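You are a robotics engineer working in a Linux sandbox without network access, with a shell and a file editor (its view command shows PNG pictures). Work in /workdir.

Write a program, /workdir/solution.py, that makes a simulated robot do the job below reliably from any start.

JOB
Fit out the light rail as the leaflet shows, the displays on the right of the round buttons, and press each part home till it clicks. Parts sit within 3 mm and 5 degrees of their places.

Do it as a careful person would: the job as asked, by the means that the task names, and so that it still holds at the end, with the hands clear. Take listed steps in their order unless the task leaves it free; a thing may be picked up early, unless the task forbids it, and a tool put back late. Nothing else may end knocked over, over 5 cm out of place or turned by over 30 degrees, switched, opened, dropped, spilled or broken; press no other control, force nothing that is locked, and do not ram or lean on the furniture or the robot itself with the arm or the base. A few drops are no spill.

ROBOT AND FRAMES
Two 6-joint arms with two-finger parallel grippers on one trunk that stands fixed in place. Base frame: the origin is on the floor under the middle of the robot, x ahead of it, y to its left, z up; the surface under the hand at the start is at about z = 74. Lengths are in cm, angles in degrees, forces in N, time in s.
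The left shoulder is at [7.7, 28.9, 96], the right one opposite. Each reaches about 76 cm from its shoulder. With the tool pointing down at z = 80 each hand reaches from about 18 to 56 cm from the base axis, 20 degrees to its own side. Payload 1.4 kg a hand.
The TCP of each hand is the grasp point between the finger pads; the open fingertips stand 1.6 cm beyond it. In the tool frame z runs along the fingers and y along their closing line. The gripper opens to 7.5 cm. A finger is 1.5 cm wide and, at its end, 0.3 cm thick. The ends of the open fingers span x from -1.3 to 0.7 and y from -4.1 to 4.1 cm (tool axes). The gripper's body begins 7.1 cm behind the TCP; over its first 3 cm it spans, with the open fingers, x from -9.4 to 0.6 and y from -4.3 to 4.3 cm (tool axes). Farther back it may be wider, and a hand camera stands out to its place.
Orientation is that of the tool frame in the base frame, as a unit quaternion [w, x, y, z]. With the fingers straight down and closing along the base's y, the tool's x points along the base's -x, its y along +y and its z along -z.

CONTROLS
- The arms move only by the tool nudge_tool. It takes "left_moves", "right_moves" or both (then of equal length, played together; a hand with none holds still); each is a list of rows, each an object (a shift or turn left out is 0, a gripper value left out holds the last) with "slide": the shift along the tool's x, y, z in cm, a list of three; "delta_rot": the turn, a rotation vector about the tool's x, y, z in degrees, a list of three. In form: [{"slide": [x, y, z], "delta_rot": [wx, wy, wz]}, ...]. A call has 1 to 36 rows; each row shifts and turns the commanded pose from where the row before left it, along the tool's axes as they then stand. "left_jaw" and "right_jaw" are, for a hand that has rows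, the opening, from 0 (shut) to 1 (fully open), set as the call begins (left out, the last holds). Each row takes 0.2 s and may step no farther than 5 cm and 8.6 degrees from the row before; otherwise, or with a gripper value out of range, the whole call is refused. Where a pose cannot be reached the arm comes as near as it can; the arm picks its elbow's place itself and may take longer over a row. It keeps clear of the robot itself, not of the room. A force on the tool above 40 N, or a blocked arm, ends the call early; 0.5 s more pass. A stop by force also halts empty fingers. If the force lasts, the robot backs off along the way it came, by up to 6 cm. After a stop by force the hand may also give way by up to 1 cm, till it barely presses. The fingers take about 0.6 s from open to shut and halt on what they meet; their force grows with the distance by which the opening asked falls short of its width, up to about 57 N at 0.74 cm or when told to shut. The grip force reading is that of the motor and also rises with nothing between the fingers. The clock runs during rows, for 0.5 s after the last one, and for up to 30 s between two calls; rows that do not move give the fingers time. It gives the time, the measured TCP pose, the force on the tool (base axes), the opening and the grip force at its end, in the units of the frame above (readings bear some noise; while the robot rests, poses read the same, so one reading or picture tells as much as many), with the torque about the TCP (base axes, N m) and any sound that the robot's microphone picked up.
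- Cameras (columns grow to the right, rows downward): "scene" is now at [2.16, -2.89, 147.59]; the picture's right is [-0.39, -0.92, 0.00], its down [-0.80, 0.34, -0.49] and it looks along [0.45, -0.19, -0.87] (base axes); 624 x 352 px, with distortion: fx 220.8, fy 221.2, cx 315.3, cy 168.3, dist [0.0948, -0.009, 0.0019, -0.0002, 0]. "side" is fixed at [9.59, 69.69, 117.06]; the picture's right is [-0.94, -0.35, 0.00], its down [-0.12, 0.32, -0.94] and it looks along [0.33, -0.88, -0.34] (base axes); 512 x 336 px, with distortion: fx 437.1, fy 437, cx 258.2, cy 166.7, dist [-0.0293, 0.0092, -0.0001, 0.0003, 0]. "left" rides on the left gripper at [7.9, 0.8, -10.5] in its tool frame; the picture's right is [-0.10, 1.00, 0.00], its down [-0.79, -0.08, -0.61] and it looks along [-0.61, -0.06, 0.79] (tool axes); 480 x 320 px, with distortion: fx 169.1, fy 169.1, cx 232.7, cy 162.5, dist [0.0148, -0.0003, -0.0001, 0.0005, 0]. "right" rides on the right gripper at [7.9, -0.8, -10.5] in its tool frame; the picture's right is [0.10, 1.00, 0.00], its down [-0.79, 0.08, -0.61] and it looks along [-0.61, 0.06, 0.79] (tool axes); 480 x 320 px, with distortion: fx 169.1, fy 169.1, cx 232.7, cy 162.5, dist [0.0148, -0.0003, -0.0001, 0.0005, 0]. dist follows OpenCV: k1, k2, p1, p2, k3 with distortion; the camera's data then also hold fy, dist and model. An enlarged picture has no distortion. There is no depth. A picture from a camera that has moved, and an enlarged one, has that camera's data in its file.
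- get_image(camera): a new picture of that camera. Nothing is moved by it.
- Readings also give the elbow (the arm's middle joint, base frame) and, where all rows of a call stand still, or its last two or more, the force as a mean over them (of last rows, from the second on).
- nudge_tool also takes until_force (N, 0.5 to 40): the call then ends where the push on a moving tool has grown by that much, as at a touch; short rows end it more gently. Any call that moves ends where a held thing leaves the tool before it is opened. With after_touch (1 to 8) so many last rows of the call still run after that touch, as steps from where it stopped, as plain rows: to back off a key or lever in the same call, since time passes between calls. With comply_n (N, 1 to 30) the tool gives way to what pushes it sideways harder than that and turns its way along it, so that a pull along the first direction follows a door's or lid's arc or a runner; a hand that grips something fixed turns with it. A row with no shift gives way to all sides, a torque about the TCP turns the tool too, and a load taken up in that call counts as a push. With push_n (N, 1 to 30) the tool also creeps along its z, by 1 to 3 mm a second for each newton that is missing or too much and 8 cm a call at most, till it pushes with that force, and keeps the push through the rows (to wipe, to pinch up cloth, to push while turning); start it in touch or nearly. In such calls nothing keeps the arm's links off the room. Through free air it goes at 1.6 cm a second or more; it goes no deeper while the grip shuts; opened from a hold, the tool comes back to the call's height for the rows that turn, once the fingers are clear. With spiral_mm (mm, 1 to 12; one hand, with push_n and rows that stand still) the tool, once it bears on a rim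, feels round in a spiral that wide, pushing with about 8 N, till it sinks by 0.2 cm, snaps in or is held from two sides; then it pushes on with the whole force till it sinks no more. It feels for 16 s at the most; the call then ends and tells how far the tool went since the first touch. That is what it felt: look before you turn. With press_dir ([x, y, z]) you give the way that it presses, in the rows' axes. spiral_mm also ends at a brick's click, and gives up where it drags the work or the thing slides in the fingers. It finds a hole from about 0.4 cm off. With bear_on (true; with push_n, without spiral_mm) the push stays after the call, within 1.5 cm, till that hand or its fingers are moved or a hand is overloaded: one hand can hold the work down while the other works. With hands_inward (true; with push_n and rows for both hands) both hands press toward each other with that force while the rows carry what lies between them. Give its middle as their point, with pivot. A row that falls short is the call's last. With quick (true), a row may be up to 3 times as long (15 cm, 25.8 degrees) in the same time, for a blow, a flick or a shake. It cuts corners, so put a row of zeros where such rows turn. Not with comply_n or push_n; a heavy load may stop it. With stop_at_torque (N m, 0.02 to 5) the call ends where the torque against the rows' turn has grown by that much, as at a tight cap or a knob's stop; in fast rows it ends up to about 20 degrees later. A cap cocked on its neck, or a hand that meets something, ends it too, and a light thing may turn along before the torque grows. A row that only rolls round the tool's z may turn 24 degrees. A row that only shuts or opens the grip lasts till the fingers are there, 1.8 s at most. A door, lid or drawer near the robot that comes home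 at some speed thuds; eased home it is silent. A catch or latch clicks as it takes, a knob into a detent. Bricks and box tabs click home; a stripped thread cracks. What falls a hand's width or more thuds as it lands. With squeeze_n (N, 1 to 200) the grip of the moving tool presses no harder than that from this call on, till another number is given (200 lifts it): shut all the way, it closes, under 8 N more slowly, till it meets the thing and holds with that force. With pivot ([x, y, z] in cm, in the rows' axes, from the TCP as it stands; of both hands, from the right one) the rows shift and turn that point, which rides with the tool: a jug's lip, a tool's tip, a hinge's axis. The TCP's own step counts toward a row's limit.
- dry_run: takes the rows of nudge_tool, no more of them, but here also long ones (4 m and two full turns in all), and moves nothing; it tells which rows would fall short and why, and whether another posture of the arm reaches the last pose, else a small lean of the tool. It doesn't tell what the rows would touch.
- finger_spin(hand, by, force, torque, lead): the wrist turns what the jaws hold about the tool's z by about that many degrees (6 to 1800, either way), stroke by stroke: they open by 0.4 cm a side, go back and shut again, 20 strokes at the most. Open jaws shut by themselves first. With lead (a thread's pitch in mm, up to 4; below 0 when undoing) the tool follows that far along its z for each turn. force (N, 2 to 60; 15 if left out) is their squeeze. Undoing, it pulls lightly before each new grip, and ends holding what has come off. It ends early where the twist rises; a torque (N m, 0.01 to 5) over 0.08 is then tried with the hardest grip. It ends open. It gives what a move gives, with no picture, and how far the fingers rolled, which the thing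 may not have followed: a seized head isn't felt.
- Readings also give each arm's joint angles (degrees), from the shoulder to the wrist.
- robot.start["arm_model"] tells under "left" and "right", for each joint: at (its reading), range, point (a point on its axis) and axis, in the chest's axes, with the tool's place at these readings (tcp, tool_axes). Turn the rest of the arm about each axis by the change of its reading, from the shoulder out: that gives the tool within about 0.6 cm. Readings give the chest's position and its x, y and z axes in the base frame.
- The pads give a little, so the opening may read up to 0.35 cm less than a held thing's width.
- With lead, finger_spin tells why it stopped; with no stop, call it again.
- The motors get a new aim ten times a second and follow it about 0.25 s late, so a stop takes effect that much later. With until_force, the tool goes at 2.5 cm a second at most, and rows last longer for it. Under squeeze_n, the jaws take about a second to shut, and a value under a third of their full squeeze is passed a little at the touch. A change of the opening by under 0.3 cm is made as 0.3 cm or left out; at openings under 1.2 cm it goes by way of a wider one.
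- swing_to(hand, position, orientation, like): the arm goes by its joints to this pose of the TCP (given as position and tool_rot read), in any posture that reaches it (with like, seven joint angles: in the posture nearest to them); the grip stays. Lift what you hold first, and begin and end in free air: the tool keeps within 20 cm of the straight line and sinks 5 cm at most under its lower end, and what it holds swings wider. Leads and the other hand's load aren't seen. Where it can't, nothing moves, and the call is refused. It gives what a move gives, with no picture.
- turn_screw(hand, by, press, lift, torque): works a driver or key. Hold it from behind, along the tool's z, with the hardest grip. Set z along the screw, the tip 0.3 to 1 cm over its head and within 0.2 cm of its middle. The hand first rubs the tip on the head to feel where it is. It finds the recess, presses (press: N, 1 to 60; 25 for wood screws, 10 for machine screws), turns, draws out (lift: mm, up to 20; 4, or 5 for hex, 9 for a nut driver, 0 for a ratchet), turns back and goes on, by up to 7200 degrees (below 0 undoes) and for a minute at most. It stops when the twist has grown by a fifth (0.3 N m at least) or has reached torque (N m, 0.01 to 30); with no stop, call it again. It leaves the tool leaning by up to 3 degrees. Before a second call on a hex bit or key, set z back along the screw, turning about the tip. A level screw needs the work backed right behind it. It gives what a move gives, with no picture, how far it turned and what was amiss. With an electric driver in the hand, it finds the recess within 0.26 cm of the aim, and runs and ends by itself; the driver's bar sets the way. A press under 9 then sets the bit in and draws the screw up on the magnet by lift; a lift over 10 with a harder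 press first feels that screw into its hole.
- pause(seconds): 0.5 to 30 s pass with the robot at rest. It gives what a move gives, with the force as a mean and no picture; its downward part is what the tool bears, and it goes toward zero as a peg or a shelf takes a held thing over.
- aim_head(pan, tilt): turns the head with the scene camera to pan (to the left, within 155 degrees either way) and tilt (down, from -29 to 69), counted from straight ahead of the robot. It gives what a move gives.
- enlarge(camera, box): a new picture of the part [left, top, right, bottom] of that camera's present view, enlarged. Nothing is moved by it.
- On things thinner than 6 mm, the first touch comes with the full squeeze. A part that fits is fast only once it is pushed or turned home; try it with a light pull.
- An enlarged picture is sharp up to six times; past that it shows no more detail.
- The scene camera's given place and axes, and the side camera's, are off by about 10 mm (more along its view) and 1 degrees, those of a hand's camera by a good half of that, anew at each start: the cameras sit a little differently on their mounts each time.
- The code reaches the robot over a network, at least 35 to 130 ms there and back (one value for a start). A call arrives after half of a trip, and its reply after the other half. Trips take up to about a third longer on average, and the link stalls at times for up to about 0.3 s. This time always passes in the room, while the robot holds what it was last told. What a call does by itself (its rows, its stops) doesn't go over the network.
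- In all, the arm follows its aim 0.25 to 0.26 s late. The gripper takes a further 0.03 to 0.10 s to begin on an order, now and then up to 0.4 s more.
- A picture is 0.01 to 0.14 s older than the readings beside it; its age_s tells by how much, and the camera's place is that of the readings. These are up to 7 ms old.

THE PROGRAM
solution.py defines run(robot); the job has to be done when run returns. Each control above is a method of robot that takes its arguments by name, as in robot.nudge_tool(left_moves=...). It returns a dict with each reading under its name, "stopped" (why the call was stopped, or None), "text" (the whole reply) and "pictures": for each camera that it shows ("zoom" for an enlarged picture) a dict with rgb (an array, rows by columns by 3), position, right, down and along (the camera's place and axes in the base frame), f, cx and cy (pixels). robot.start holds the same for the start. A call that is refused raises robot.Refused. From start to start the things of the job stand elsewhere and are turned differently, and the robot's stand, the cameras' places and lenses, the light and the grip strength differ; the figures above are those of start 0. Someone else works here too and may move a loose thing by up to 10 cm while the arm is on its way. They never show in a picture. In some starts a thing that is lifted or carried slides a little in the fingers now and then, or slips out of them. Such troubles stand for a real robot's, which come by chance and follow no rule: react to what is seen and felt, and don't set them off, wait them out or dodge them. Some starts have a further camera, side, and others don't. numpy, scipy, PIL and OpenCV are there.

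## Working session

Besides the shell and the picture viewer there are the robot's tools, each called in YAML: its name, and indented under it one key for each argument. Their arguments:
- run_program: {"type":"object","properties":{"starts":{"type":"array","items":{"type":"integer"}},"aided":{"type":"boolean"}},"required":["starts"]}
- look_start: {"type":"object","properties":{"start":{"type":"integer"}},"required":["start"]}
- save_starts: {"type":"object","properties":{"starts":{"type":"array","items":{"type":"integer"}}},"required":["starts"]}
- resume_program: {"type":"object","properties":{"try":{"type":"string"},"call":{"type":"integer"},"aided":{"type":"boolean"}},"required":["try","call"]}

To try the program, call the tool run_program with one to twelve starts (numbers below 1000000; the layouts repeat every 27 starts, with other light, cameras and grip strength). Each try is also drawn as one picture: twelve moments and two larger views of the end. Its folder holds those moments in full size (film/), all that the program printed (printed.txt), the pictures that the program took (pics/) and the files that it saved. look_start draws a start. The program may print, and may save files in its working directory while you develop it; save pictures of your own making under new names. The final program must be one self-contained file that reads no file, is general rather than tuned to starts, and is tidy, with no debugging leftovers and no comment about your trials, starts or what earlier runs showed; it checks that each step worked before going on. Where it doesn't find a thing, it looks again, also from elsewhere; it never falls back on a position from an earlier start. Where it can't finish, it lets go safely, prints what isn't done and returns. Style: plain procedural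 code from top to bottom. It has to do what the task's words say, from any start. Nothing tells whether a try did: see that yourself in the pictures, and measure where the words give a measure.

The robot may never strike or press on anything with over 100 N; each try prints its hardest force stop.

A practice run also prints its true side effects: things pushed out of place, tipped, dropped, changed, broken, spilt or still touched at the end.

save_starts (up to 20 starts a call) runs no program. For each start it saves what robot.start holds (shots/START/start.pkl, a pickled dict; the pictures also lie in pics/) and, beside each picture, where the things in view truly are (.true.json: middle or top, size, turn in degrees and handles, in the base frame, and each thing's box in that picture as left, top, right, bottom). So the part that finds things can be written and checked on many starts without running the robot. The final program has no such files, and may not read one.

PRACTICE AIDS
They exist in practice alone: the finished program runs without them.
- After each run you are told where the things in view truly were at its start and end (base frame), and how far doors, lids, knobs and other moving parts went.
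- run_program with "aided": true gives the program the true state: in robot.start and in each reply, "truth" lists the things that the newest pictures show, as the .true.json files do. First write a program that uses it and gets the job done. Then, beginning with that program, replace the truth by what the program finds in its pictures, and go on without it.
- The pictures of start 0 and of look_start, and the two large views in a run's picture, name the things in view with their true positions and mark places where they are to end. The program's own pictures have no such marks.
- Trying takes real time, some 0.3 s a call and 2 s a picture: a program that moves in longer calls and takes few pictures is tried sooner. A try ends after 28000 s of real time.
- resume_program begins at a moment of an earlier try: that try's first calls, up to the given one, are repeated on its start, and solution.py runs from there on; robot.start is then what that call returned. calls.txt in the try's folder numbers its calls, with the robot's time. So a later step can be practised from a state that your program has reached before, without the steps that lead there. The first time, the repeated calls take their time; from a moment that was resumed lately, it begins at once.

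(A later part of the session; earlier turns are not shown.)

```bash
cd /workdir && cat src/p1_geom.py src/p2_shapes.py src/p3_pic.py src/p4_fit.py
```

```text
# ---------------------------------------------------------------- rigid motions

def turn(degrees):
    """Rotation matrix of a rotation vector given in degrees."""
    return Rotation.from_rotvec(np.radians(np.array(degrees, float))).as_matrix()


def frame(shift=(0, 0, 0), degrees=(0, 0, 0)):
    pose = np.eye(4)
    pose[:3, :3] = turn(degrees)
    pose[:3, 3] = shift
    return pose


def twist(pose):
    """Shift and rotation vector of a pose, as six numbers."""
    return np.r_[pose[:3, 3], np.degrees(Rotation.from_matrix(pose[:3, :3]).as_rotvec())]


def untwist(six):
    return frame(six[:3], six[3:])


def moved(pose, points):
    return np.asarray(points, float) @ pose[:3, :3].T + pose[:3, 3]


def raised(pose, height):
    return frame((0, 0, height)) @ pose


def heading(vector):
    return np.degrees(np.arctan2(vector[1], vector[0]))


def wrapped(degrees):
    return (degrees + 180) % 360 - 180


def ramp(value, zero, one):
    return np.clip((value - zero) / (one - zero), 0, 1)


def block(low, high, rounding=0.0):
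    """Points whose convex hull is a box with rounded edges."""
    low, high = np.add(low, rounding), np.subtract(high, rounding)
    corners = np.array(list(product(*zip(low, high))), float)
    if not rounding:
        return corners
    ways = np.array([w for w in product((-2, -1, 0, 1, 2), repeat=3) if max(map(abs, w)) == 2], float)
    ways /= norm(ways, axis=1, keepdims=True)
    middle = (low + high) / 2
    return np.array([c + rounding * w for c in corners for w in ways if np.all(w * (c - middle) >= 0)])


def lathe(profile, x=0.0, y=0.0):
    """Points whose convex hull is a body of revolution with this (radius, z) profile."""
    angles = np.linspace(0, 2 * np.pi, 36, endpoint=False)
    return np.array([(x + r * np.cos(a), y + r * np.sin(a), z) for r, z in profile for a in angles])


# ---------------------------------------------------------------- the rail and its parts
# A part's frame has its origin where the body meets the plug, z up and x toward the display.
# The rail's frame has its origin in the left hole at the top face, and x along the rail.

TABLE = 74.0
RAIL_HEIGHT = 2.4
RAIL_SPAN = 45.85
PLUG = 0.8
POCKETS = [(4.7, 4.96)] + [(11.15 + 4.95 * k, 1.95 if k % 2 else 5.55) for k in range(6)] + [(40.88, 5.61)]
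RAIL = {
    "name": "rail", "low": np.array([-2.0, -2.29, -RAIL_HEIGHT]), "high": np.array([RAIL_SPAN + 2.0, 2.29, 0.0]),
    "marks": [(block((x - size / 2, -1.39, 0), (x + size / 2, 1.39, 0)), ("dark", "grey")) for x, size in POCKETS]
             + [(lathe([(0.83, 0)], x), ("dark", "grey")) for x in (0, RAIL_SPAN)]}
SOCKET = frame((-1.2, 0, 2.4))
LEAFLET = {"name": "leaflet", "low": np.array([-21.0, -0.5, 0]), "high": np.array([21.0, 1.5, 30.0])}
DECK = {"name": "robot's deck", "low": np.array([-30.0, -46, 80]), "high": np.array([17.5, 46, 90.5])}
LEAFLET_LEAN = frame(degrees=(-28, 0, 0))


def box_shape(name, colour, length, height, marks):
    low, high = np.array([-length / 2, -2.0, 0]), np.array([length / 2, 2.0, height])
    return {"name": name, "colour": colour, "round": False, "low": low, "high": high, "marks": marks,
            "body": block(low, high, 0.3), "plug": block((0.6 - length / 2, -1.3, -PLUG), (length / 2 - 0.6, 1.3, 0))}


def module_shape(colour):
    button, display = lathe([(1.03, 1.7), (1.03, 1.83)], -1.7), block((0.1, -0.6, 1.72), (2.7, 1.2, 1.72))
    return box_shape(colour + " module", colour, 6.6, 1.7, [(button, (None, colour)), (display, (None, colour))])


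def round_shape(name, colour, profile, plug_profile):
    body = lathe(profile)
    return {"name": name, "colour": colour, "round": True, "low": body.min(axis=0), "high": body.max(axis=0),
            "marks": [], "body": body, "plug": lathe(plug_profile)}


MODULES = [module_shape(colour) for colour in ("blue", "red", "yellow", "green")]
CONTROLLER = box_shape("zone controller", "white", 6.0, 2.4,
                       [(lathe([(1.02, 2.4)], -1.2), ("dark", "grey")),
                        (block((0.6, -1.3, 2.4), (2.6, 1.3, 2.4)), ("dark", "grey"))])
COVER = box_shape("blank cover", "grey", 3.0, 1.4, [])
TERMINATOR = round_shape("end terminator", "purple", [(1.05, 0), (1.05, 2.1), (0.95, 2.2)],
                         [(0.73, 0), (0.73, -0.7), (0.63, -0.8)])
BEACON = round_shape("beacon", "orange", [(1.55, 0), (1.55, 2.55), (1.3, 3.25), (0.65, 3.6)],
                     [(0.92, 0), (0.92, -0.6), (0.82, -0.7)])


# ---------------------------------------------------------------- pictures and colours

HUES = {"red": (-22, 22), "purple": (42, 85), "blue": (100, 160), "green": (192, 240),
        "yellow": (-100, -71), "orange": (-69, -30)}
MAT_CHROMA = np.array([-0.16, -0.14])
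QUARTER_TURN = np.array([[0, -1], [1, 0]])


def chroma(rgb):
    level = np.log(rgb + 4)
    return level[..., 0] - level[..., 1], level[..., 2] - level[..., 1]


def white_balance(mat_pixels):
    """Channel gains that give these pixels of the mat their known tint."""
    red, blue = chroma(mat_pixels.astype(np.float32))
    gains = np.exp(MAT_CHROMA - [np.median(red), np.median(blue)])
    return np.array([gains[0], 1, gains[1]], np.float32)


def likeness(rgb, colour):
    """How much each white-balanced pixel looks like the colour, from 0 to 1."""
    red, blue = chroma(rgb)
    lit = ramp(rgb.max(axis=-1), 12, 26)
    if colour in HUES:
        low, high = HUES[colour]
        off = np.abs(wrapped(np.degrees(np.arctan2(blue, red)) - (low + high) / 2))
        weak, strong = (0.36, 0.52) if colour == "green" else (0.2, 0.4)
        return lit * ramp(off, (high - low) / 2 + 3, (high - low) / 2 - 3) * ramp(np.hypot(red, blue), weak, strong)
    if colour == "mat":
        return ramp(np.hypot(red - MAT_CHROMA[0], blue - MAT_CHROMA[1]), 0.14, 0.08)
    neutral = ramp(red + blue, -0.21, -0.11) * ramp(np.hypot(red, blue), 0.32, 0.2)
    return neutral * (ramp(rgb.max(axis=-1), 75, 45) if colour == "black" else lit)


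def camera_pose(picture):
    pose = frame(picture["position"])
    axes = np.array([picture["right"], picture["down"], picture["along"]], float).T
    pose[:3, :3] = Rotation.from_matrix(axes).as_matrix()
    return pose


def make_view(picture, pose, gains):
    """An undistorted, white-balanced picture with its lens matrix and its camera's pose."""
    lens = np.array([[picture["f"], 0, picture["cx"]], [0, picture.get("fy", picture["f"]), picture["cy"]], [0, 0, 1.0]])
    lens[:2, 2] -= 0.5
    rgb = np.ascontiguousarray(picture["rgb"]).astype(np.float32)
    filled = np.ones(rgb.shape[:2], np.uint8)
    if picture.get("dist") is not None:
        rgb, filled = (cv2.undistort(image, lens, np.array(picture["dist"], float)) for image in (rgb, filled))
    return {"rgb": cv2.GaussianBlur(rgb, (0, 0), 0.7) * gains, "lens": lens, "pose": pose,
            "hidden": cv2.dilate(1 - filled, np.ones((5, 5), np.uint8))}


def project(view, points):
    """Pixels and depths of points."""
    local = moved(inv(view["pose"]), points)
    depth = local[..., 2]
    return (local / np.maximum(depth, 0.5)[..., None]) @ view["lens"][:2].T, depth


def rays(view, pixels):
    pixels = np.asarray(pixels, float)
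    ones = np.ones(pixels.shape[:-1] + (1,))
    return np.concatenate([pixels, ones], axis=-1) @ inv(view["lens"]).T @ view["pose"][:3, :3].T


def on_level(view, pixels, z):
    """Where the pixels' rays meet the horizontal plane at z."""
    ways, eye = rays(view, pixels), view["pose"][:3, 3]
    return eye + ways * ((z - eye[2]) / np.minimum(ways[..., 2], -1e-3))[..., None]


def sample(image, pixels):
    """Interpolated values of an image at a two-dimensional array of pixels."""
    return cv2.remap(image, pixels.astype(np.float32), None, cv2.INTER_LINEAR, borderMode=cv2.BORDER_REPLICATE)


def paint(mask, pixels, value=1, grow=0):
    """Fill the convex hull of the pixels, widened by grow."""
    hull = cv2.convexHull(np.round(np.clip(pixels, -5000, 5000) * 8).astype(np.int32))
    cv2.fillConvexPoly(mask, hull, value, cv2.LINE_8, 3)
    if grow >= 1:
        cv2.polylines(mask, [hull], True, value, int(2 * grow), cv2.LINE_8, 3)


def in_sight(view, pixels, border=3):
    height, width = view["hidden"].shape
    column, row = np.round(np.clip(pixels, -1, 9999)).astype(int).T
    inside = (column >= border) & (column < width - border) & (row >= border) & (row < height - border)
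    return inside & (view["hidden"][row.clip(0, height - 1), column.clip(0, width - 1)] == 0)


def outline(view, cloud, spacing=5.0):
    """Evenly spaced points on a convex cloud's silhouette, and their outward normals in the picture."""
    pixels, depth = project(view, cloud)
    ring = cv2.convexHull(pixels.astype(np.float32), returnPoints=False).ravel()
    if depth.min() < 2 or len(ring) < 3:
        return np.zeros((0, 3)), np.zeros((0, 2))
    ahead = np.roll(ring, -1)
    sides = pixels[ahead] - pixels[ring]
    lengths = norm(sides, axis=1) + 1e-9
    ends = np.cumsum(lengths)
    count = int(np.clip(ends[-1] / spacing, 12, 160))
    along = (np.arange(count) + 0.5) * ends[-1] / count
    side = np.searchsorted(ends, along)
    left = ((ends[side] - along) / lengths[side])[:, None]
    normals = sides[side] @ QUARTER_TURN / lengths[side, None]
    return left * cloud[ring[side]] + (1 - left) * cloud[ahead[side]], normals


def darkness(rgb):
    return ramp(rgb.max(axis=-1), 36, 20)


def find_edges(view, pixels, normals, kind, reach):
    """Offset along each normal of the likeliest edge of this kind, and its strength from 0 to 1.

    A kind is the colour inside and the colour outside the edge; None stands for any other.
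    Only sharp steps count, so that shading and soft shadows are passed over.
    """
    offsets = np.arange(-reach - 6, reach + 7)
    lines = pixels[:, None] + offsets[None, :, None] * normals[:, None]
    across = (normals @ QUARTER_TURN)[:, None]
    rgb = sum(sample(view["rgb"], lines + k * across) for k in (-2, -1, 0, 1, 2)) / 5
    inner, outer = (rgb[:, 2:-8] + rgb[:, 3:-7]) / 2, (rgb[:, 7:-3] + rgb[:, 8:-2]) / 2
    slope = rgb[:, 2:] - rgb[:, :-2]
    level = slope.mean(axis=2)
    size = np.hypot(level, 2.5 * norm(slope - level[..., None], axis=2))
    step = np.maximum(size[:, 4:-4] - 0.8 * np.minimum(size[:, :-8], size[:, 8:]), 0)
    contrast = outer[..., 1] / (inner[..., 1] + 2)
    if kind[0] == "dark":
        score = np.maximum(level[:, 4:-4], 0) * likeness(outer, "grey") * ramp(outer[..., 2] / (inner[..., 2] + 4), 1.1, 1.6)
    elif kind[0] is None:
        score = step * np.maximum(likeness(outer, kind[1]) - likeness(inner, kind[1]), 0)
    else:
        inside, outside = np.maximum(likeness(inner, kind[0]), darkness(inner)), likeness(outer, kind[0])
        if kind[0] not in HUES:
            outside = 0.8 * outside * ramp(contrast, 2.0, 1.2)
        score = step * inside * (1 - np.maximum(outside, 0.6 * darkness(outer) * (contrast < 1)))
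    offsets = offsets[5:-5]
    best = np.argmax((score * np.exp(-0.5 * (offsets / reach) ** 2))[:, 1:-1], axis=1) + 1
    before, peak, after = (size[np.arange(len(best)), best + 4 + k] for k in (-1, 0, 1))
    shift = np.clip(0.5 * (before - after) / np.minimum(before - 2 * peak + after, -1e-6), -1, 1)
    return offsets[best] + shift, ramp(score[np.arange(len(best)), best], 2, 9)


# ---------------------------------------------------------------- fitting shapes to pictures

def curve_normals(view, points, tangents, outward):
    """Normals in the picture of a curve in space, signed like the outward direction."""
    pixels = project(view, points)[0]
    normals = (project(view, points + 0.01 * tangents)[0] - pixels) @ QUARTER_TURN
    normals /= norm(normals, axis=1, keepdims=True) + 1e-12
    return normals * np.sign(((project(view, points + 0.01 * outward)[0] - pixels) * normals).sum(axis=1))[:, None]


def shape_edges(view, shape, pose):
    """The shape's edges that face the camera, each as points, normals and kind."""
    eye = moved(inv(pose), view["pose"][:3, 3])
    axes = pose[:3, :3].T
    edges = []
    for cloud, kind in shape["marks"]:
        if eye[2] - cloud[0, 2] > 0.2 * norm(eye - cloud.mean(axis=0)):
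            edges.append((*outline(view, moved(pose, cloud)), kind))
    if shape is RAIL:
        for side in (-1, 1):
            points = moved(pose, [(x, side * shape["high"][1], 0) for x in np.arange(0, RAIL_SPAN, 0.5)])
            edges.append((points, curve_normals(view, points, axes[0], side * axes[1]), ("white", None)))
        return edges
    body, plug = moved(pose, shape["body"]), moved(pose, shape["plug"])
    for cloud, other, colour in ((body, plug, shape["colour"]), (plug, body, "black")):
        points, normals = outline(view, cloud)
        covered = np.zeros_like(view["hidden"])
        if (colour == "black") == (eye[2] > 0):
            paint(covered, project(view, other)[0], grow=3)
        keep = in_sight({"hidden": covered}, project(view, points)[0])
        edges.append((points[keep], normals[keep], (colour, None)))
    return edges


def behind(view, points, shape, pose, margin=0.15):
    """Which points the thing's bounding box hides from the camera."""
    eye = moved(inv(pose), view["pose"][:3, 3])
    ways = moved(inv(pose), points) - eye + 1e-9
    first, second = (shape["low"] - [margin, margin, 0] - eye) / ways, (shape["high"] + margin - eye) / ways
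    enter, leave = np.minimum(first, second).max(axis=-1), np.maximum(first, second).min(axis=-1)
    return (enter < leave) & (enter < 1) & (leave > 0)


def match_edges(view, things, blockers, reach):
    """Points on the things' visible edges, with normal, matching pixel, strength and weight."""
    found = []
    for index, (shape, pose) in enumerate(things):
        others = [thing for thing in things[:index] + things[index + 1:] if thing[0] is not RAIL]
        for points, normals, kind in shape_edges(view, shape, pose):
            pixels, depth = project(view, points)
            keep = in_sight(view, pixels) & (depth > 2)
            for other in others + list(blockers):
                if keep.any():
                    keep &= ~behind(view, points, *other)
            if keep.any():
                scale = view["lens"][0, 0] / depth[keep]
                span = max(2, round(reach * np.median(scale)))
                offsets, strength = find_edges(view, pixels[keep], normals[keep], kind, span)
                found.append(np.c_[points[keep], normals[keep], pixels[keep] + offsets[:, None] * normals[keep],
                                   strength, np.hypot(0.4, 0.025 * scale), np.full(len(scale), span)])
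    return np.vstack(found) if found else np.zeros((0, 10))


def edge_misses(view, matches, motion):
    """How far, in pixels along its normal, each moved model point lies from its match."""
    return ((project(view, moved(motion, matches[:, :3]))[0] - matches[:, 5:7]) * matches[:, 3:5]).sum(axis=1)


def fit_edges(views, things, pivot, spread, reaches, blockers=(), start=None):
    """Move the things together until their edges lie on the pictures' edges.

    spread says how far they are expected to shift and turn about the pivot frame; reaches are the
    search distances in cm, round by round. Returns the motion, the share and number of edge points
    that agree with it, and the information that the pictures give about its twist.
    """
    def motion(six):
        return pivot @ untwist(six) @ inv(pivot)

    six = np.zeros(6) if start is None else twist(inv(pivot) @ start @ pivot)
    prior = np.diag(1 / np.square(spread))
    for reach in reaches:
        before = motion(six)
        matches = [match_edges(view, [(shape, before @ pose) for shape, pose in things], blockers, reach) for view in views]
        strength, noise, span = np.vstack(matches)[:, 7:].T

        def misses(guess):
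            return np.concatenate([edge_misses(*pair, motion(guess) @ inv(before)) for pair in zip(views, matches)])

        slopes = np.array([misses(six + 0.01 * way) - misses(six) for way in np.eye(6)]).T / 0.01
        for softness in (0.6, 0.4, 0.25, 0.15, 0.15):
            miss = misses(six)
            weight = strength / (1 + (miss / np.maximum(softness * span, noise)) ** 2) ** 2 / (4 * noise ** 2)
            information = slopes.T @ (slopes * weight[:, None])
            six = six - np.linalg.solve(information + prior, slopes.T @ (weight * miss) + prior @ six)
    agree = (np.abs(misses(six)) < 2.5 * noise) & (strength > 0.3)
    return {"motion": motion(six), "share": agree.sum() / max(len(agree), 1), "count": agree.sum(),
            "information": information}


def search_bright(view, probes, weights, pivot, spread, tries):
    """Random search for the motion that puts probes of positive weight on bright grey and the others off it."""
    shine = cv2.GaussianBlur(view["rgb"][..., 2] * likeness(view["rgb"], "grey"), (0, 0), 1.0)
    shine = np.where(view["hidden"], 0, shine - 0.3 * np.percentile(shine, 99.5)).astype(np.float32)
    shine[[0, -1]] = shine[:, [0, -1]] = 0
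    chance = np.random.default_rng(0)
    local = moved(inv(pivot), probes)
    best = np.zeros((1, 6))
    for width, count in ((1, tries), (0.3, 2000), (0.12, 2000), (0.05, 2000), (0.02, 2000), (0.01, 1000)):
        sixes = best[chance.integers(len(best), size=count)] + width * chance.normal(size=(count, 6)) * spread
        sixes, scores = np.vstack([best, sixes]), []
        for some in np.array_split(sixes, len(sixes) // 2000 + 1):
            points = moved(pivot, local @ turn(some[:, 3:]).transpose(0, 2, 1) + some[:, None, :3])
            scores.append(sample(shine, project(view, points)[0]) @ weights)
        scores = np.concatenate(scores) * np.exp(-0.004 * np.square(sixes / spread).sum(axis=1))
        best = sixes[np.argsort(-scores)[:25]]
    return pivot @ untwist(best[0]) @ inv(pivot)


def search_rail(view, guess, pivot, spread, tries):
    """The motion that lays the empty rail's bright top and dark pockets on the picture."""
    grid = np.array([(x, y, 0.0) for x in np.arange(-4.1, RAIL_SPAN + 4.3, 0.7) for y in (-3.2, -1.8, 0, 1.8, 3.2)])
    sunk = np.zeros(len(grid), bool)
    for x, size in POCKETS + [(0, 1.6), (RAIL_SPAN, 1.6)]:
        sunk |= (np.abs(grid[:, 0] - x) < size / 2) & (grid[:, 1] == 0)
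    weights = np.where(np.abs(grid[:, 1]) > 3, -1.0, np.where(sunk, -1.0, np.where(grid[:, 1] == 0, 3.0, 1.0)))
    beyond = np.abs(grid[:, 0] - RAIL_SPAN / 2) > RAIL_SPAN / 2 + 1.6
    weights[beyond] = np.where(grid[beyond, 1] == 0, 0, -2)
    return search_bright(view, moved(guess, grid), weights, pivot, spread, tries)
```

```bash
cd /workdir && cat src/p5_find.py src/p6_arm.py src/p7_hand.py
```

```text
# ---------------------------------------------------------------- finding loose parts

PATCH_SCALE = 8


def resting_poses(shape):
    """The ways in which a part can rest on a level face at the origin, the usual one first."""
    x, y, height = shape["high"]
    upright, inverted = frame((0, 0, PLUG)), frame((0, 0, height), (180, 0, 0))
    on_end = [frame((-sign * height / 2, 0, x), (0, 90 * sign, 0)) for sign in (1, -1)]
    on_side = [frame((0, sign * height / 2, y), (90 * sign, 0, 0)) for sign in (1, -1)]
    return [on_end[0], upright, inverted] if shape["round"] else [upright, inverted] + on_side + on_end


def twins(shape, pose):
    """The poses that look the same as this one."""
    step = 15 if shape["round"] else 180 if shape is COVER else 360
    return np.array([pose @ frame(degrees=(0, 0, spin)) for spin in range(0, 360, step)])


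def nearest_twin(shape, pose, other):
    spin = heading((inv(pose) @ other)[:, 0])
    return pose @ frame(degrees=(0, 0, spin if shape["round"] else 180 * round(spin / 180) if shape is COVER else 0))


def middle(shape, pose):
    return moved(pose, (shape["low"] + shape["high"]) / 2)


def lowest(shape, pose):
    return moved(pose, np.vstack([shape["body"], shape["plug"]]))[:, 2].min()


def without(view, things, margin=0.3):
    """The view with these things masked out."""
    height, width = view["hidden"].shape
    pixels = np.dstack(np.meshgrid(np.arange(1, width + 1, 3), np.arange(1, height + 1, 3)))
    far = view["pose"][:3, 3] + 300 * rays(view, pixels)
    covered = np.zeros(pixels.shape[:2], bool)
    for shape, pose in things:
        covered |= behind(view, far, shape, pose, margin)
    return dict(view, hidden=view["hidden"] | covered.repeat(3, axis=0).repeat(3, axis=1)[:height, :width])


def patch(view, centre, radius):
    """The square around a point, resampled to PATCH_SCALE pixels a centimetre."""
    (column, row), depth = project(view, centre)
    zoom, half = PATCH_SCALE * max(depth, 3) / view["lens"][0, 0], round(PATCH_SCALE * radius)
    warp = np.array([[zoom, 0, half - zoom * column], [0, zoom, half - zoom * row], [0, 0, 1]])
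    rgb = cv2.GaussianBlur(view["rgb"], (0, 0), 0.4 / zoom) if zoom < 0.5 else view["rgb"]
    size = (2 * half + 1, 2 * half + 1)
    return dict(view, lens=warp @ view["lens"], rgb=cv2.warpAffine(rgb, warp[:2], size),
                hidden=cv2.warpAffine(view["hidden"], warp[:2], size, flags=cv2.INTER_NEAREST, borderValue=1))


def sketch(view, shape, pose):
    """A picture of labels: 1 where the part's body is, 2 its upper face, 3 its button and 4 what is black."""
    labels = np.zeros(view["hidden"].shape, np.uint8)
    eye = moved(inv(pose), view["pose"][:3, 3])
    heights = shape["body"] @ pose[2, :3]
    layers = [(shape["body"], 1), (shape["body"][heights > heights.max() - 0.3], 2)]
    layers.insert(2 * (eye[2] < 0), (shape["plug"], 4))
    if eye[2] > shape["high"][2] and shape["marks"]:
        layers += [(shape["marks"][0][0], 1 if shape is CONTROLLER else 3), (shape["marks"][1][0], 5)]
    for cloud, label in layers:
        paint(labels, project(view, moved(pose, cloud))[0], label)
    return labels


def edge_directions(image, faint):
    """Two maps that hold cosine and sine of twice each edge's direction, faded where it is faint."""
    across, down = (cv2.Sobel(image, cv2.CV_32F, *order, scale=0.125) for order in ((1, 0), (0, 1)))
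    energy = (across ** 2 + down ** 2).sum(axis=2) + faint ** 2
    return [(across ** 2 - down ** 2).sum(axis=2) / energy, (2 * across * down).sum(axis=2) / energy]


def templates(labels):
    """What is compared with the maps of evidence: each label's area, and the edges."""
    faces = np.dstack([labels > 0, labels > 2]).astype(np.float32)
    edges = edge_directions(cv2.GaussianBlur(faces, (0, 0), 0.8), 0.2)
    return [np.float32(labels == label) for label in range(1, 6)] + [2.5 * edge for edge in edges]


def evidence(view, shape):
    """For each label of sketch, how much each pixel speaks for (1) or against (-1) it; and the sharp edges."""
    rgb, seen = view["rgb"], view["hidden"] == 0
    mat = (likeness(rgb, "mat") > 0.5) & seen
    brightness = rgb[..., 1] / (np.percentile(rgb[..., 1][mat], 60) if mat.any() else 100)
    colour, dark = likeness(rgb, shape["colour"]), darkness(rgb)
    neutral = ramp(sum(chroma(rgb)), -0.21, -0.11) * (1 - dark)
    if shape["colour"] in HUES:
        neutral = neutral * (1 - colour)
        side = top = np.maximum(colour, 0.5 * dark)
    else:
        side = np.maximum(colour * ramp(brightness, *((0.2, 0.5) if shape is CONTROLLER else (1.8, 1.3))), 0.5 * dark)
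        top = colour * (ramp(brightness, 0.8, 1.2) if shape is CONTROLLER else
                        ramp(brightness, 2.0, 1.6) * ramp(brightness, 0.15, 0.55))
    shares = [side, top, neutral * ramp(brightness, 0.7, 1.3), neutral * ramp(brightness, 1.0, 0.7) + 0.6 * dark,
              0.3 + 0.7 * (neutral * ramp(brightness, 1.4, 0.8) + dark)]
    sharp = np.log(rgb + 15) - cv2.GaussianBlur(np.log(rgb + 15), (0, 0), 2.5) * 0.8
    return [np.float32(layer * seen) for layer in [2 * share - 1 for share in shares] + edge_directions(sharp, 0.06)]


def match_part(view, shape, centre, radius, rests):
    """The resting poses within radius of centre that fit the picture best, each with its score and quality."""
    near = patch(view, centre, radius + 5)
    maps, pixel, border = evidence(near, shape), project(near, centre)[0], round(PATCH_SCALE * radius)
    results = []
    for way, rest in enumerate(rests):
        height = TABLE + middle(shape, rest)[2]
        spot = on_level(near, pixel, height)
        for yaw in range(0, 1 if shape["round"] and abs(rest[2, 2]) > 0.9 else 360, 12):
            pose = frame((*spot[:2], TABLE), (0, 0, yaw)) @ rest
            labels = sketch(near, shape, pose)[border:-border, border:-border]
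            scores = sum(cv2.matchTemplate(*pair, cv2.TM_CCORR) for pair in zip(maps, templates(labels)))
            _, score, _, corner = cv2.minMaxLoc(scores)
            shift = on_level(near, pixel + corner - border, height) - spot
            results.append((score * (0.85 if way else 1), frame(shift) @ pose))
    best = []
    for score, pose in sorted(results, key=lambda result: -result[0]):
        if len(best) == 5 or score <= 0 or (best and score < 0.7 * best[0]["score"]):
            break
        if all(norm(twist(inv(other["pose"]) @ nearest_twin(shape, pose, other["pose"]))[3:]) > 30 for other in best):
            labels = sketch(near, shape, pose)
            around = (cv2.dilate(labels, np.ones((9, 9), np.uint8)) > 0) & (labels == 0)
            seen = max(((labels > 0) & (near["hidden"] == 0)).sum(), (labels > 0).sum() / 2)
            inside = sum(maps[label - 1][labels == label].sum() for label in range(1, 6)) / seen
            best.append({"score": score, "pose": pose, "quality": inside - (maps[1][around] > 0.3).mean()})
    return best


def locate_part(view, shape, centre, radius, others, slack, tumbled):
    """Pose and edge agreement of a resting part near centre, or None.

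    slack allows for an error in the camera's height; a tumbled part may rest on any of its faces.
    """
    masked, rests = without(patch(view, centre, radius + 7), others), resting_poses(shape)[:None if tumbled else 1]
    found = match_part(masked, shape, centre, radius, rests)
    if found and norm(middle(shape, found[0]["pose"]) - centre) > 0.07 * norm(view["pose"][:3, 3] - centre):
        found = match_part(masked, shape, middle(shape, found[0]["pose"]), 1, rests)
    for match in found:
        fit = fit_edges([view], [(shape, match["pose"])], frame(middle(shape, match["pose"])),
                        np.array([0.5, 0.5, slack, 1.5 * slack, 1.5 * slack, 8]), (0.4, 0.25, 0.15), others)
        match.update(pose=fit["motion"] @ match["pose"], share=fit["share"], score=match["score"] * (0.2 + fit["share"]))
    found = [match for match in found if match["quality"] > 0 and match["share"] > 0.4]
    return max(found, key=lambda match: match["score"], default=None)


def find_parts(view, shape, others, area, tumbled):
    """All loose parts of this shape in the masked area of a picture, the clearest first."""
    mask = (cv2.blur(likeness(view["rgb"], shape["colour"]), (3, 3)) > 0.5) & area
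    count, _, stats, centres = cv2.connectedComponentsWithStats(np.uint8(mask))
    found = []
    for label in range(1, count):
        centre = on_level(view, centres[label], TABLE + 1.7)
        size = stats[label, cv2.CC_STAT_AREA] * (project(view, centre)[1] / view["lens"][0, 0]) ** 2
        if (1.2 if shape["round"] else 2.5) < size < 70:
            match = locate_part(view, shape, centre, 3, others, 0.02, tumbled)
            if match:
                found.append(match)
    distinct = []
    for match in sorted(found, key=lambda match: -match["quality"] - 3 * match["share"]):
        if all(norm(middle(shape, match["pose"]) - middle(shape, other["pose"])) > 2 for other in distinct):
            distinct.append(match)
    return distinct


# ---------------------------------------------------------------- the arms' geometry
# Joint angles here are azimuth, shoulder, elbow, wrist pitch, wrist yaw and roll, alike for both arms.

SIDES = {"left": 1, "right": -1}
UPPER_ARM, FOREARM, ELBOW_OFFSET = 26.4, np.hypot(24.5, 6.0), np.degrees(np.arctan2(6.0, 24.5))
WRIST_LINK, WRIST_TO_TCP = 7.4, np.array([4.4, 0, 16.63])
JOINT_LOW = np.array([-110, -30, ELBOW_OFFSET, -88, -88, -118])
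JOINT_HIGH = np.array([110, 118, 160, 88, 88, 118])
DOWN = frame(degrees=(0, 180, 0))
MASSES = [(1, 1.5, (0, 0, 13)), (2, 1.0, (12, 0, 5)), (3, 0.45, (4, 0, -5)), (4, 0.4, (0, 0, -1)), (6, 0.7, (-3.5, 0, -9))]
WORK_CENTRE = np.array([45.0, 0, TABLE + RAIL_HEIGHT])
ERROR_MEANS = np.r_[np.zeros(12), 0, 0.04, 0.1, 0.5, 0.9, 0, np.zeros(6)]
ERROR_SPREADS = np.r_[[2] * 3, [1.5] * 3, 2, 2, 2, 3, 2.5, 2.5, 0.01, 0.1, 0.15, 0.5, 0.6, 0.6, [0.1] * 3, [0.4] * 3]


def arm_base(hand):
    return np.array([6.0, 30.0 * SIDES[hand], 96.0])


def link_frames(hand, joints):
    """The frames after each joint, and last the tool's."""
    azimuth, shoulder, elbow, pitch, yaw, roll = joints
    steps = [frame(arm_base(hand), (0, 0, azimuth)), frame((2, 0, 0), (0, shoulder, 0)),
             frame((0, 0, UPPER_ARM), (0, elbow - 90, 0)), frame((24.5, 0, 6), (0, pitch - 90, 0)),
             frame((0, 0, -WRIST_LINK), (yaw, 0, 0)), frame(degrees=(0, 0, roll)), DOWN @ frame(WRIST_TO_TCP)]
    return list(accumulate(steps, np.matmul))


def solve_joints(hand, tools, zeros=0):
    """Joint angles for tool poses, and the degrees to spare before a limit (below 0: out of reach)."""
    axes = tools[..., :3, :3]
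    wrist = tools[..., :3, 3] - axes @ WRIST_TO_TCP - arm_base(hand)
    azimuth = np.arctan2(wrist[..., 1], wrist[..., 0])
    cos, sin = np.cos(azimuth)[..., None], np.sin(azimuth)[..., None]
    upright = axes @ DOWN[:3, :3]
    ahead = cos * upright[..., 0, :] + sin * upright[..., 1, :]
    aside = cos * upright[..., 1, :] - sin * upright[..., 0, :]
    lean = np.arctan2(ahead[..., 2], upright[..., 2, 2])
    yaw, roll = -np.arcsin(aside[..., 2].clip(-1, 1)), np.arctan2(aside[..., 0], aside[..., 1])
    out = np.hypot(wrist[..., 0], wrist[..., 1]) - 2 + WRIST_LINK * np.sin(lean)
    up = wrist[..., 2] + WRIST_LINK * np.cos(lean)
    stretch = np.hypot(out, up)
    bend = np.arccos(np.clip((stretch ** 2 - UPPER_ARM ** 2 - FOREARM ** 2) / (2 * UPPER_ARM * FOREARM), -1, 1))
    shoulder = np.arctan2(out, up) - np.arctan2(FOREARM * np.sin(bend), UPPER_ARM + FOREARM * np.cos(bend))
    joints = np.degrees(np.stack([azimuth, shoulder, bend, lean + np.pi - shoulder - bend, yaw, roll], axis=-1))
    joints = wrapped(joints + [0, 0, ELBOW_OFFSET, -ELBOW_OFFSET, 0, 0] - zeros)
    spare = np.minimum(joints - JOINT_LOW, JOINT_HIGH - joints) * [1, 1, 0.5, 1, 1, 1]
    return joints, np.minimum(spare.min(axis=-1), 20 * (UPPER_ARM + FOREARM - stretch))


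def joint_loads(hand, joints):
    """Torque of the arm's own weight on each joint, in N m."""
    links = link_frames(hand, joints)
    weights = [(link, moved(links[link], centre), [0, 0, -0.0981 * mass]) for link, mass, centre in MASSES]
    return np.array([sum(np.cross(centre - links[joint][:3, 3], weight) for link, centre, weight in weights if link >= joint)
                     @ links[joint][:3, axis] for joint, axis in enumerate((2, 1, 1, 1, 0, 2))])


def posture(hand, read):
    """What bent_pose needs to know of a tool pose as it is read."""
    joints = solve_joints(hand, read)[0]
    return hand, joints, joint_loads(hand, joints), inv(link_frames(hand, joints)[-1]) @ read


def stand_error(errors):
    return frame(WORK_CENTRE + errors[:3], errors[3:6]) @ frame(-WORK_CENTRE)


def bent_pose(errors, hand, joints, loads, rest):
    """Where the tool truly is, given the errors of the stand, the joints' zeros, their give and the flange."""
    bent = joints + errors[6:12] + errors[12:18] * loads
    return stand_error(errors) @ link_frames(hand, bent)[-1] @ rest @ untwist(errors[18:])


# ---------------------------------------------------------------- the hand in its own camera

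OPENING = 7.5
FINGERTIP = np.array([0.6, 0.15, 1.5])


def finger_clouds(opening):
    """Convex clouds, in the tool frame, that cover the fingers and the gripper's body."""
    def slab(z, back, thick):
        return block((back, opening / 2, z), (0.7, opening / 2 + thick, z))

    finger = [np.vstack([slab(1.6, -1.3, 0.35), slab(-1.5, -3.6, 1.1)]),
              np.vstack([slab(-1.5, -3.6, 1.1), slab(-5.0, -9.0, 2.8), slab(-7.1, -9.4, 2.8)])]
    return [cloud * [1, side, 1] for cloud in finger for side in (-1, 1)] + [block((-9.4, -4.6, -10.5), (0.7, 4.6, -6.2))]


def hide_hand(view, tool, opening):
    for cloud in finger_clouds(opening):
        paint(view["hidden"], project(view, moved(tool, cloud))[0], grow=2 + view["lens"][0, 0] / 150)


def find_fingertips(views):
    """The two open fingertips' pixels, from pictures in which only the background differs."""
    light = np.max([view["rgb"].max(axis=2) / np.median(view["rgb"][..., 1]) for view in views], axis=0)
    dark = cv2.morphologyEx((light < 0.55).astype(np.uint8), cv2.MORPH_OPEN, np.ones((3, 3), np.uint8))
    _, labels, stats, _ = cv2.connectedComponentsWithStats(dark)
    fingers = sorted(set(labels[-1]) - {0}, key=lambda label: -stats[label, cv2.CC_STAT_AREA])[:2]
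    tips = []
    for label in fingers:
        rows, columns = np.nonzero(labels == label)
        tips.append((columns[rows < rows.min() + 3].mean(), rows.min() - 0.5))
    return np.array(sorted(tips))


def fit_mount(view, mount, tips):
    """The camera's pose in the tool frame that puts the fingertips on these pixels."""
    ends = (FINGERTIP + [0, OPENING / 2, 0]) * [[1, -1, 1], [1, 1, 1]]

    def misses(six):
        return np.r_[(project(dict(view, pose=mount @ untwist(six)), ends)[0] - tips).ravel() / 0.5,
                     six / [0.3, 0.3, 0.6, 0.35, 0.35, 0.35]]

    return mount @ untwist(least_squares(misses, np.zeros(6)).x)


def hand_spheres(opening):
    """Centres and radii, in the tool frame, of spheres that fill the fingers, gripper, camera and wrist."""
    spheres = [(8.7, 0, -11.5, 2.6), (4, 0, -11, 1.8), (-4.4, 0, -11, 4.2), (-4.4, 0, -16.6, 4.5), (-4.4, 0, -23, 5)]
    spheres += [(x, y, -7.8, 2.2) for x in (-7.7, -4.4, -1.1) for y in (-2.8, 0, 2.8)]
    for z, back, radius in ((1.4, -1.3, 0.2), (0.6, -1.9, 0.28), (-0.4, -2.7, 0.4), (-1.5, -3.6, 0.55),
                            (-3.2, -6.4, 0.95), (-5.0, -9.2, 1.4)):
        spheres += [(x, side * (opening / 2 + radius), z, radius)
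                    for x in np.linspace(back + radius, 0.7 - radius, 4) for side in (-1, 1)]
    return np.array(spheres)


def part_spheres(shape, pose):
    points = moved(pose, block(shape["low"] - [0, 0, PLUG], shape["high"]))
    points = np.vstack([points, (points[:4] + points[4:]) / 2])
    return np.c_[points, np.zeros(len(points))]


def clearance(tools, spheres, things, floor=TABLE):
    """For each tool pose, the least gap between the spheres and the things or the floor."""
    centres = spheres[:, :3] @ tools[:, :3, :3].transpose(0, 2, 1) + tools[:, None, :3, 3]
    gaps = centres[..., 2] - floor
    for shape, pose in things:
        local = moved(inv(pose), centres.reshape(-1, 3)).reshape(centres.shape)
        gaps = np.minimum(gaps, norm(local - local.clip(shape["low"], shape["high"]), axis=-1))
    return (gaps - spheres[:, 3]).min(axis=1)
```

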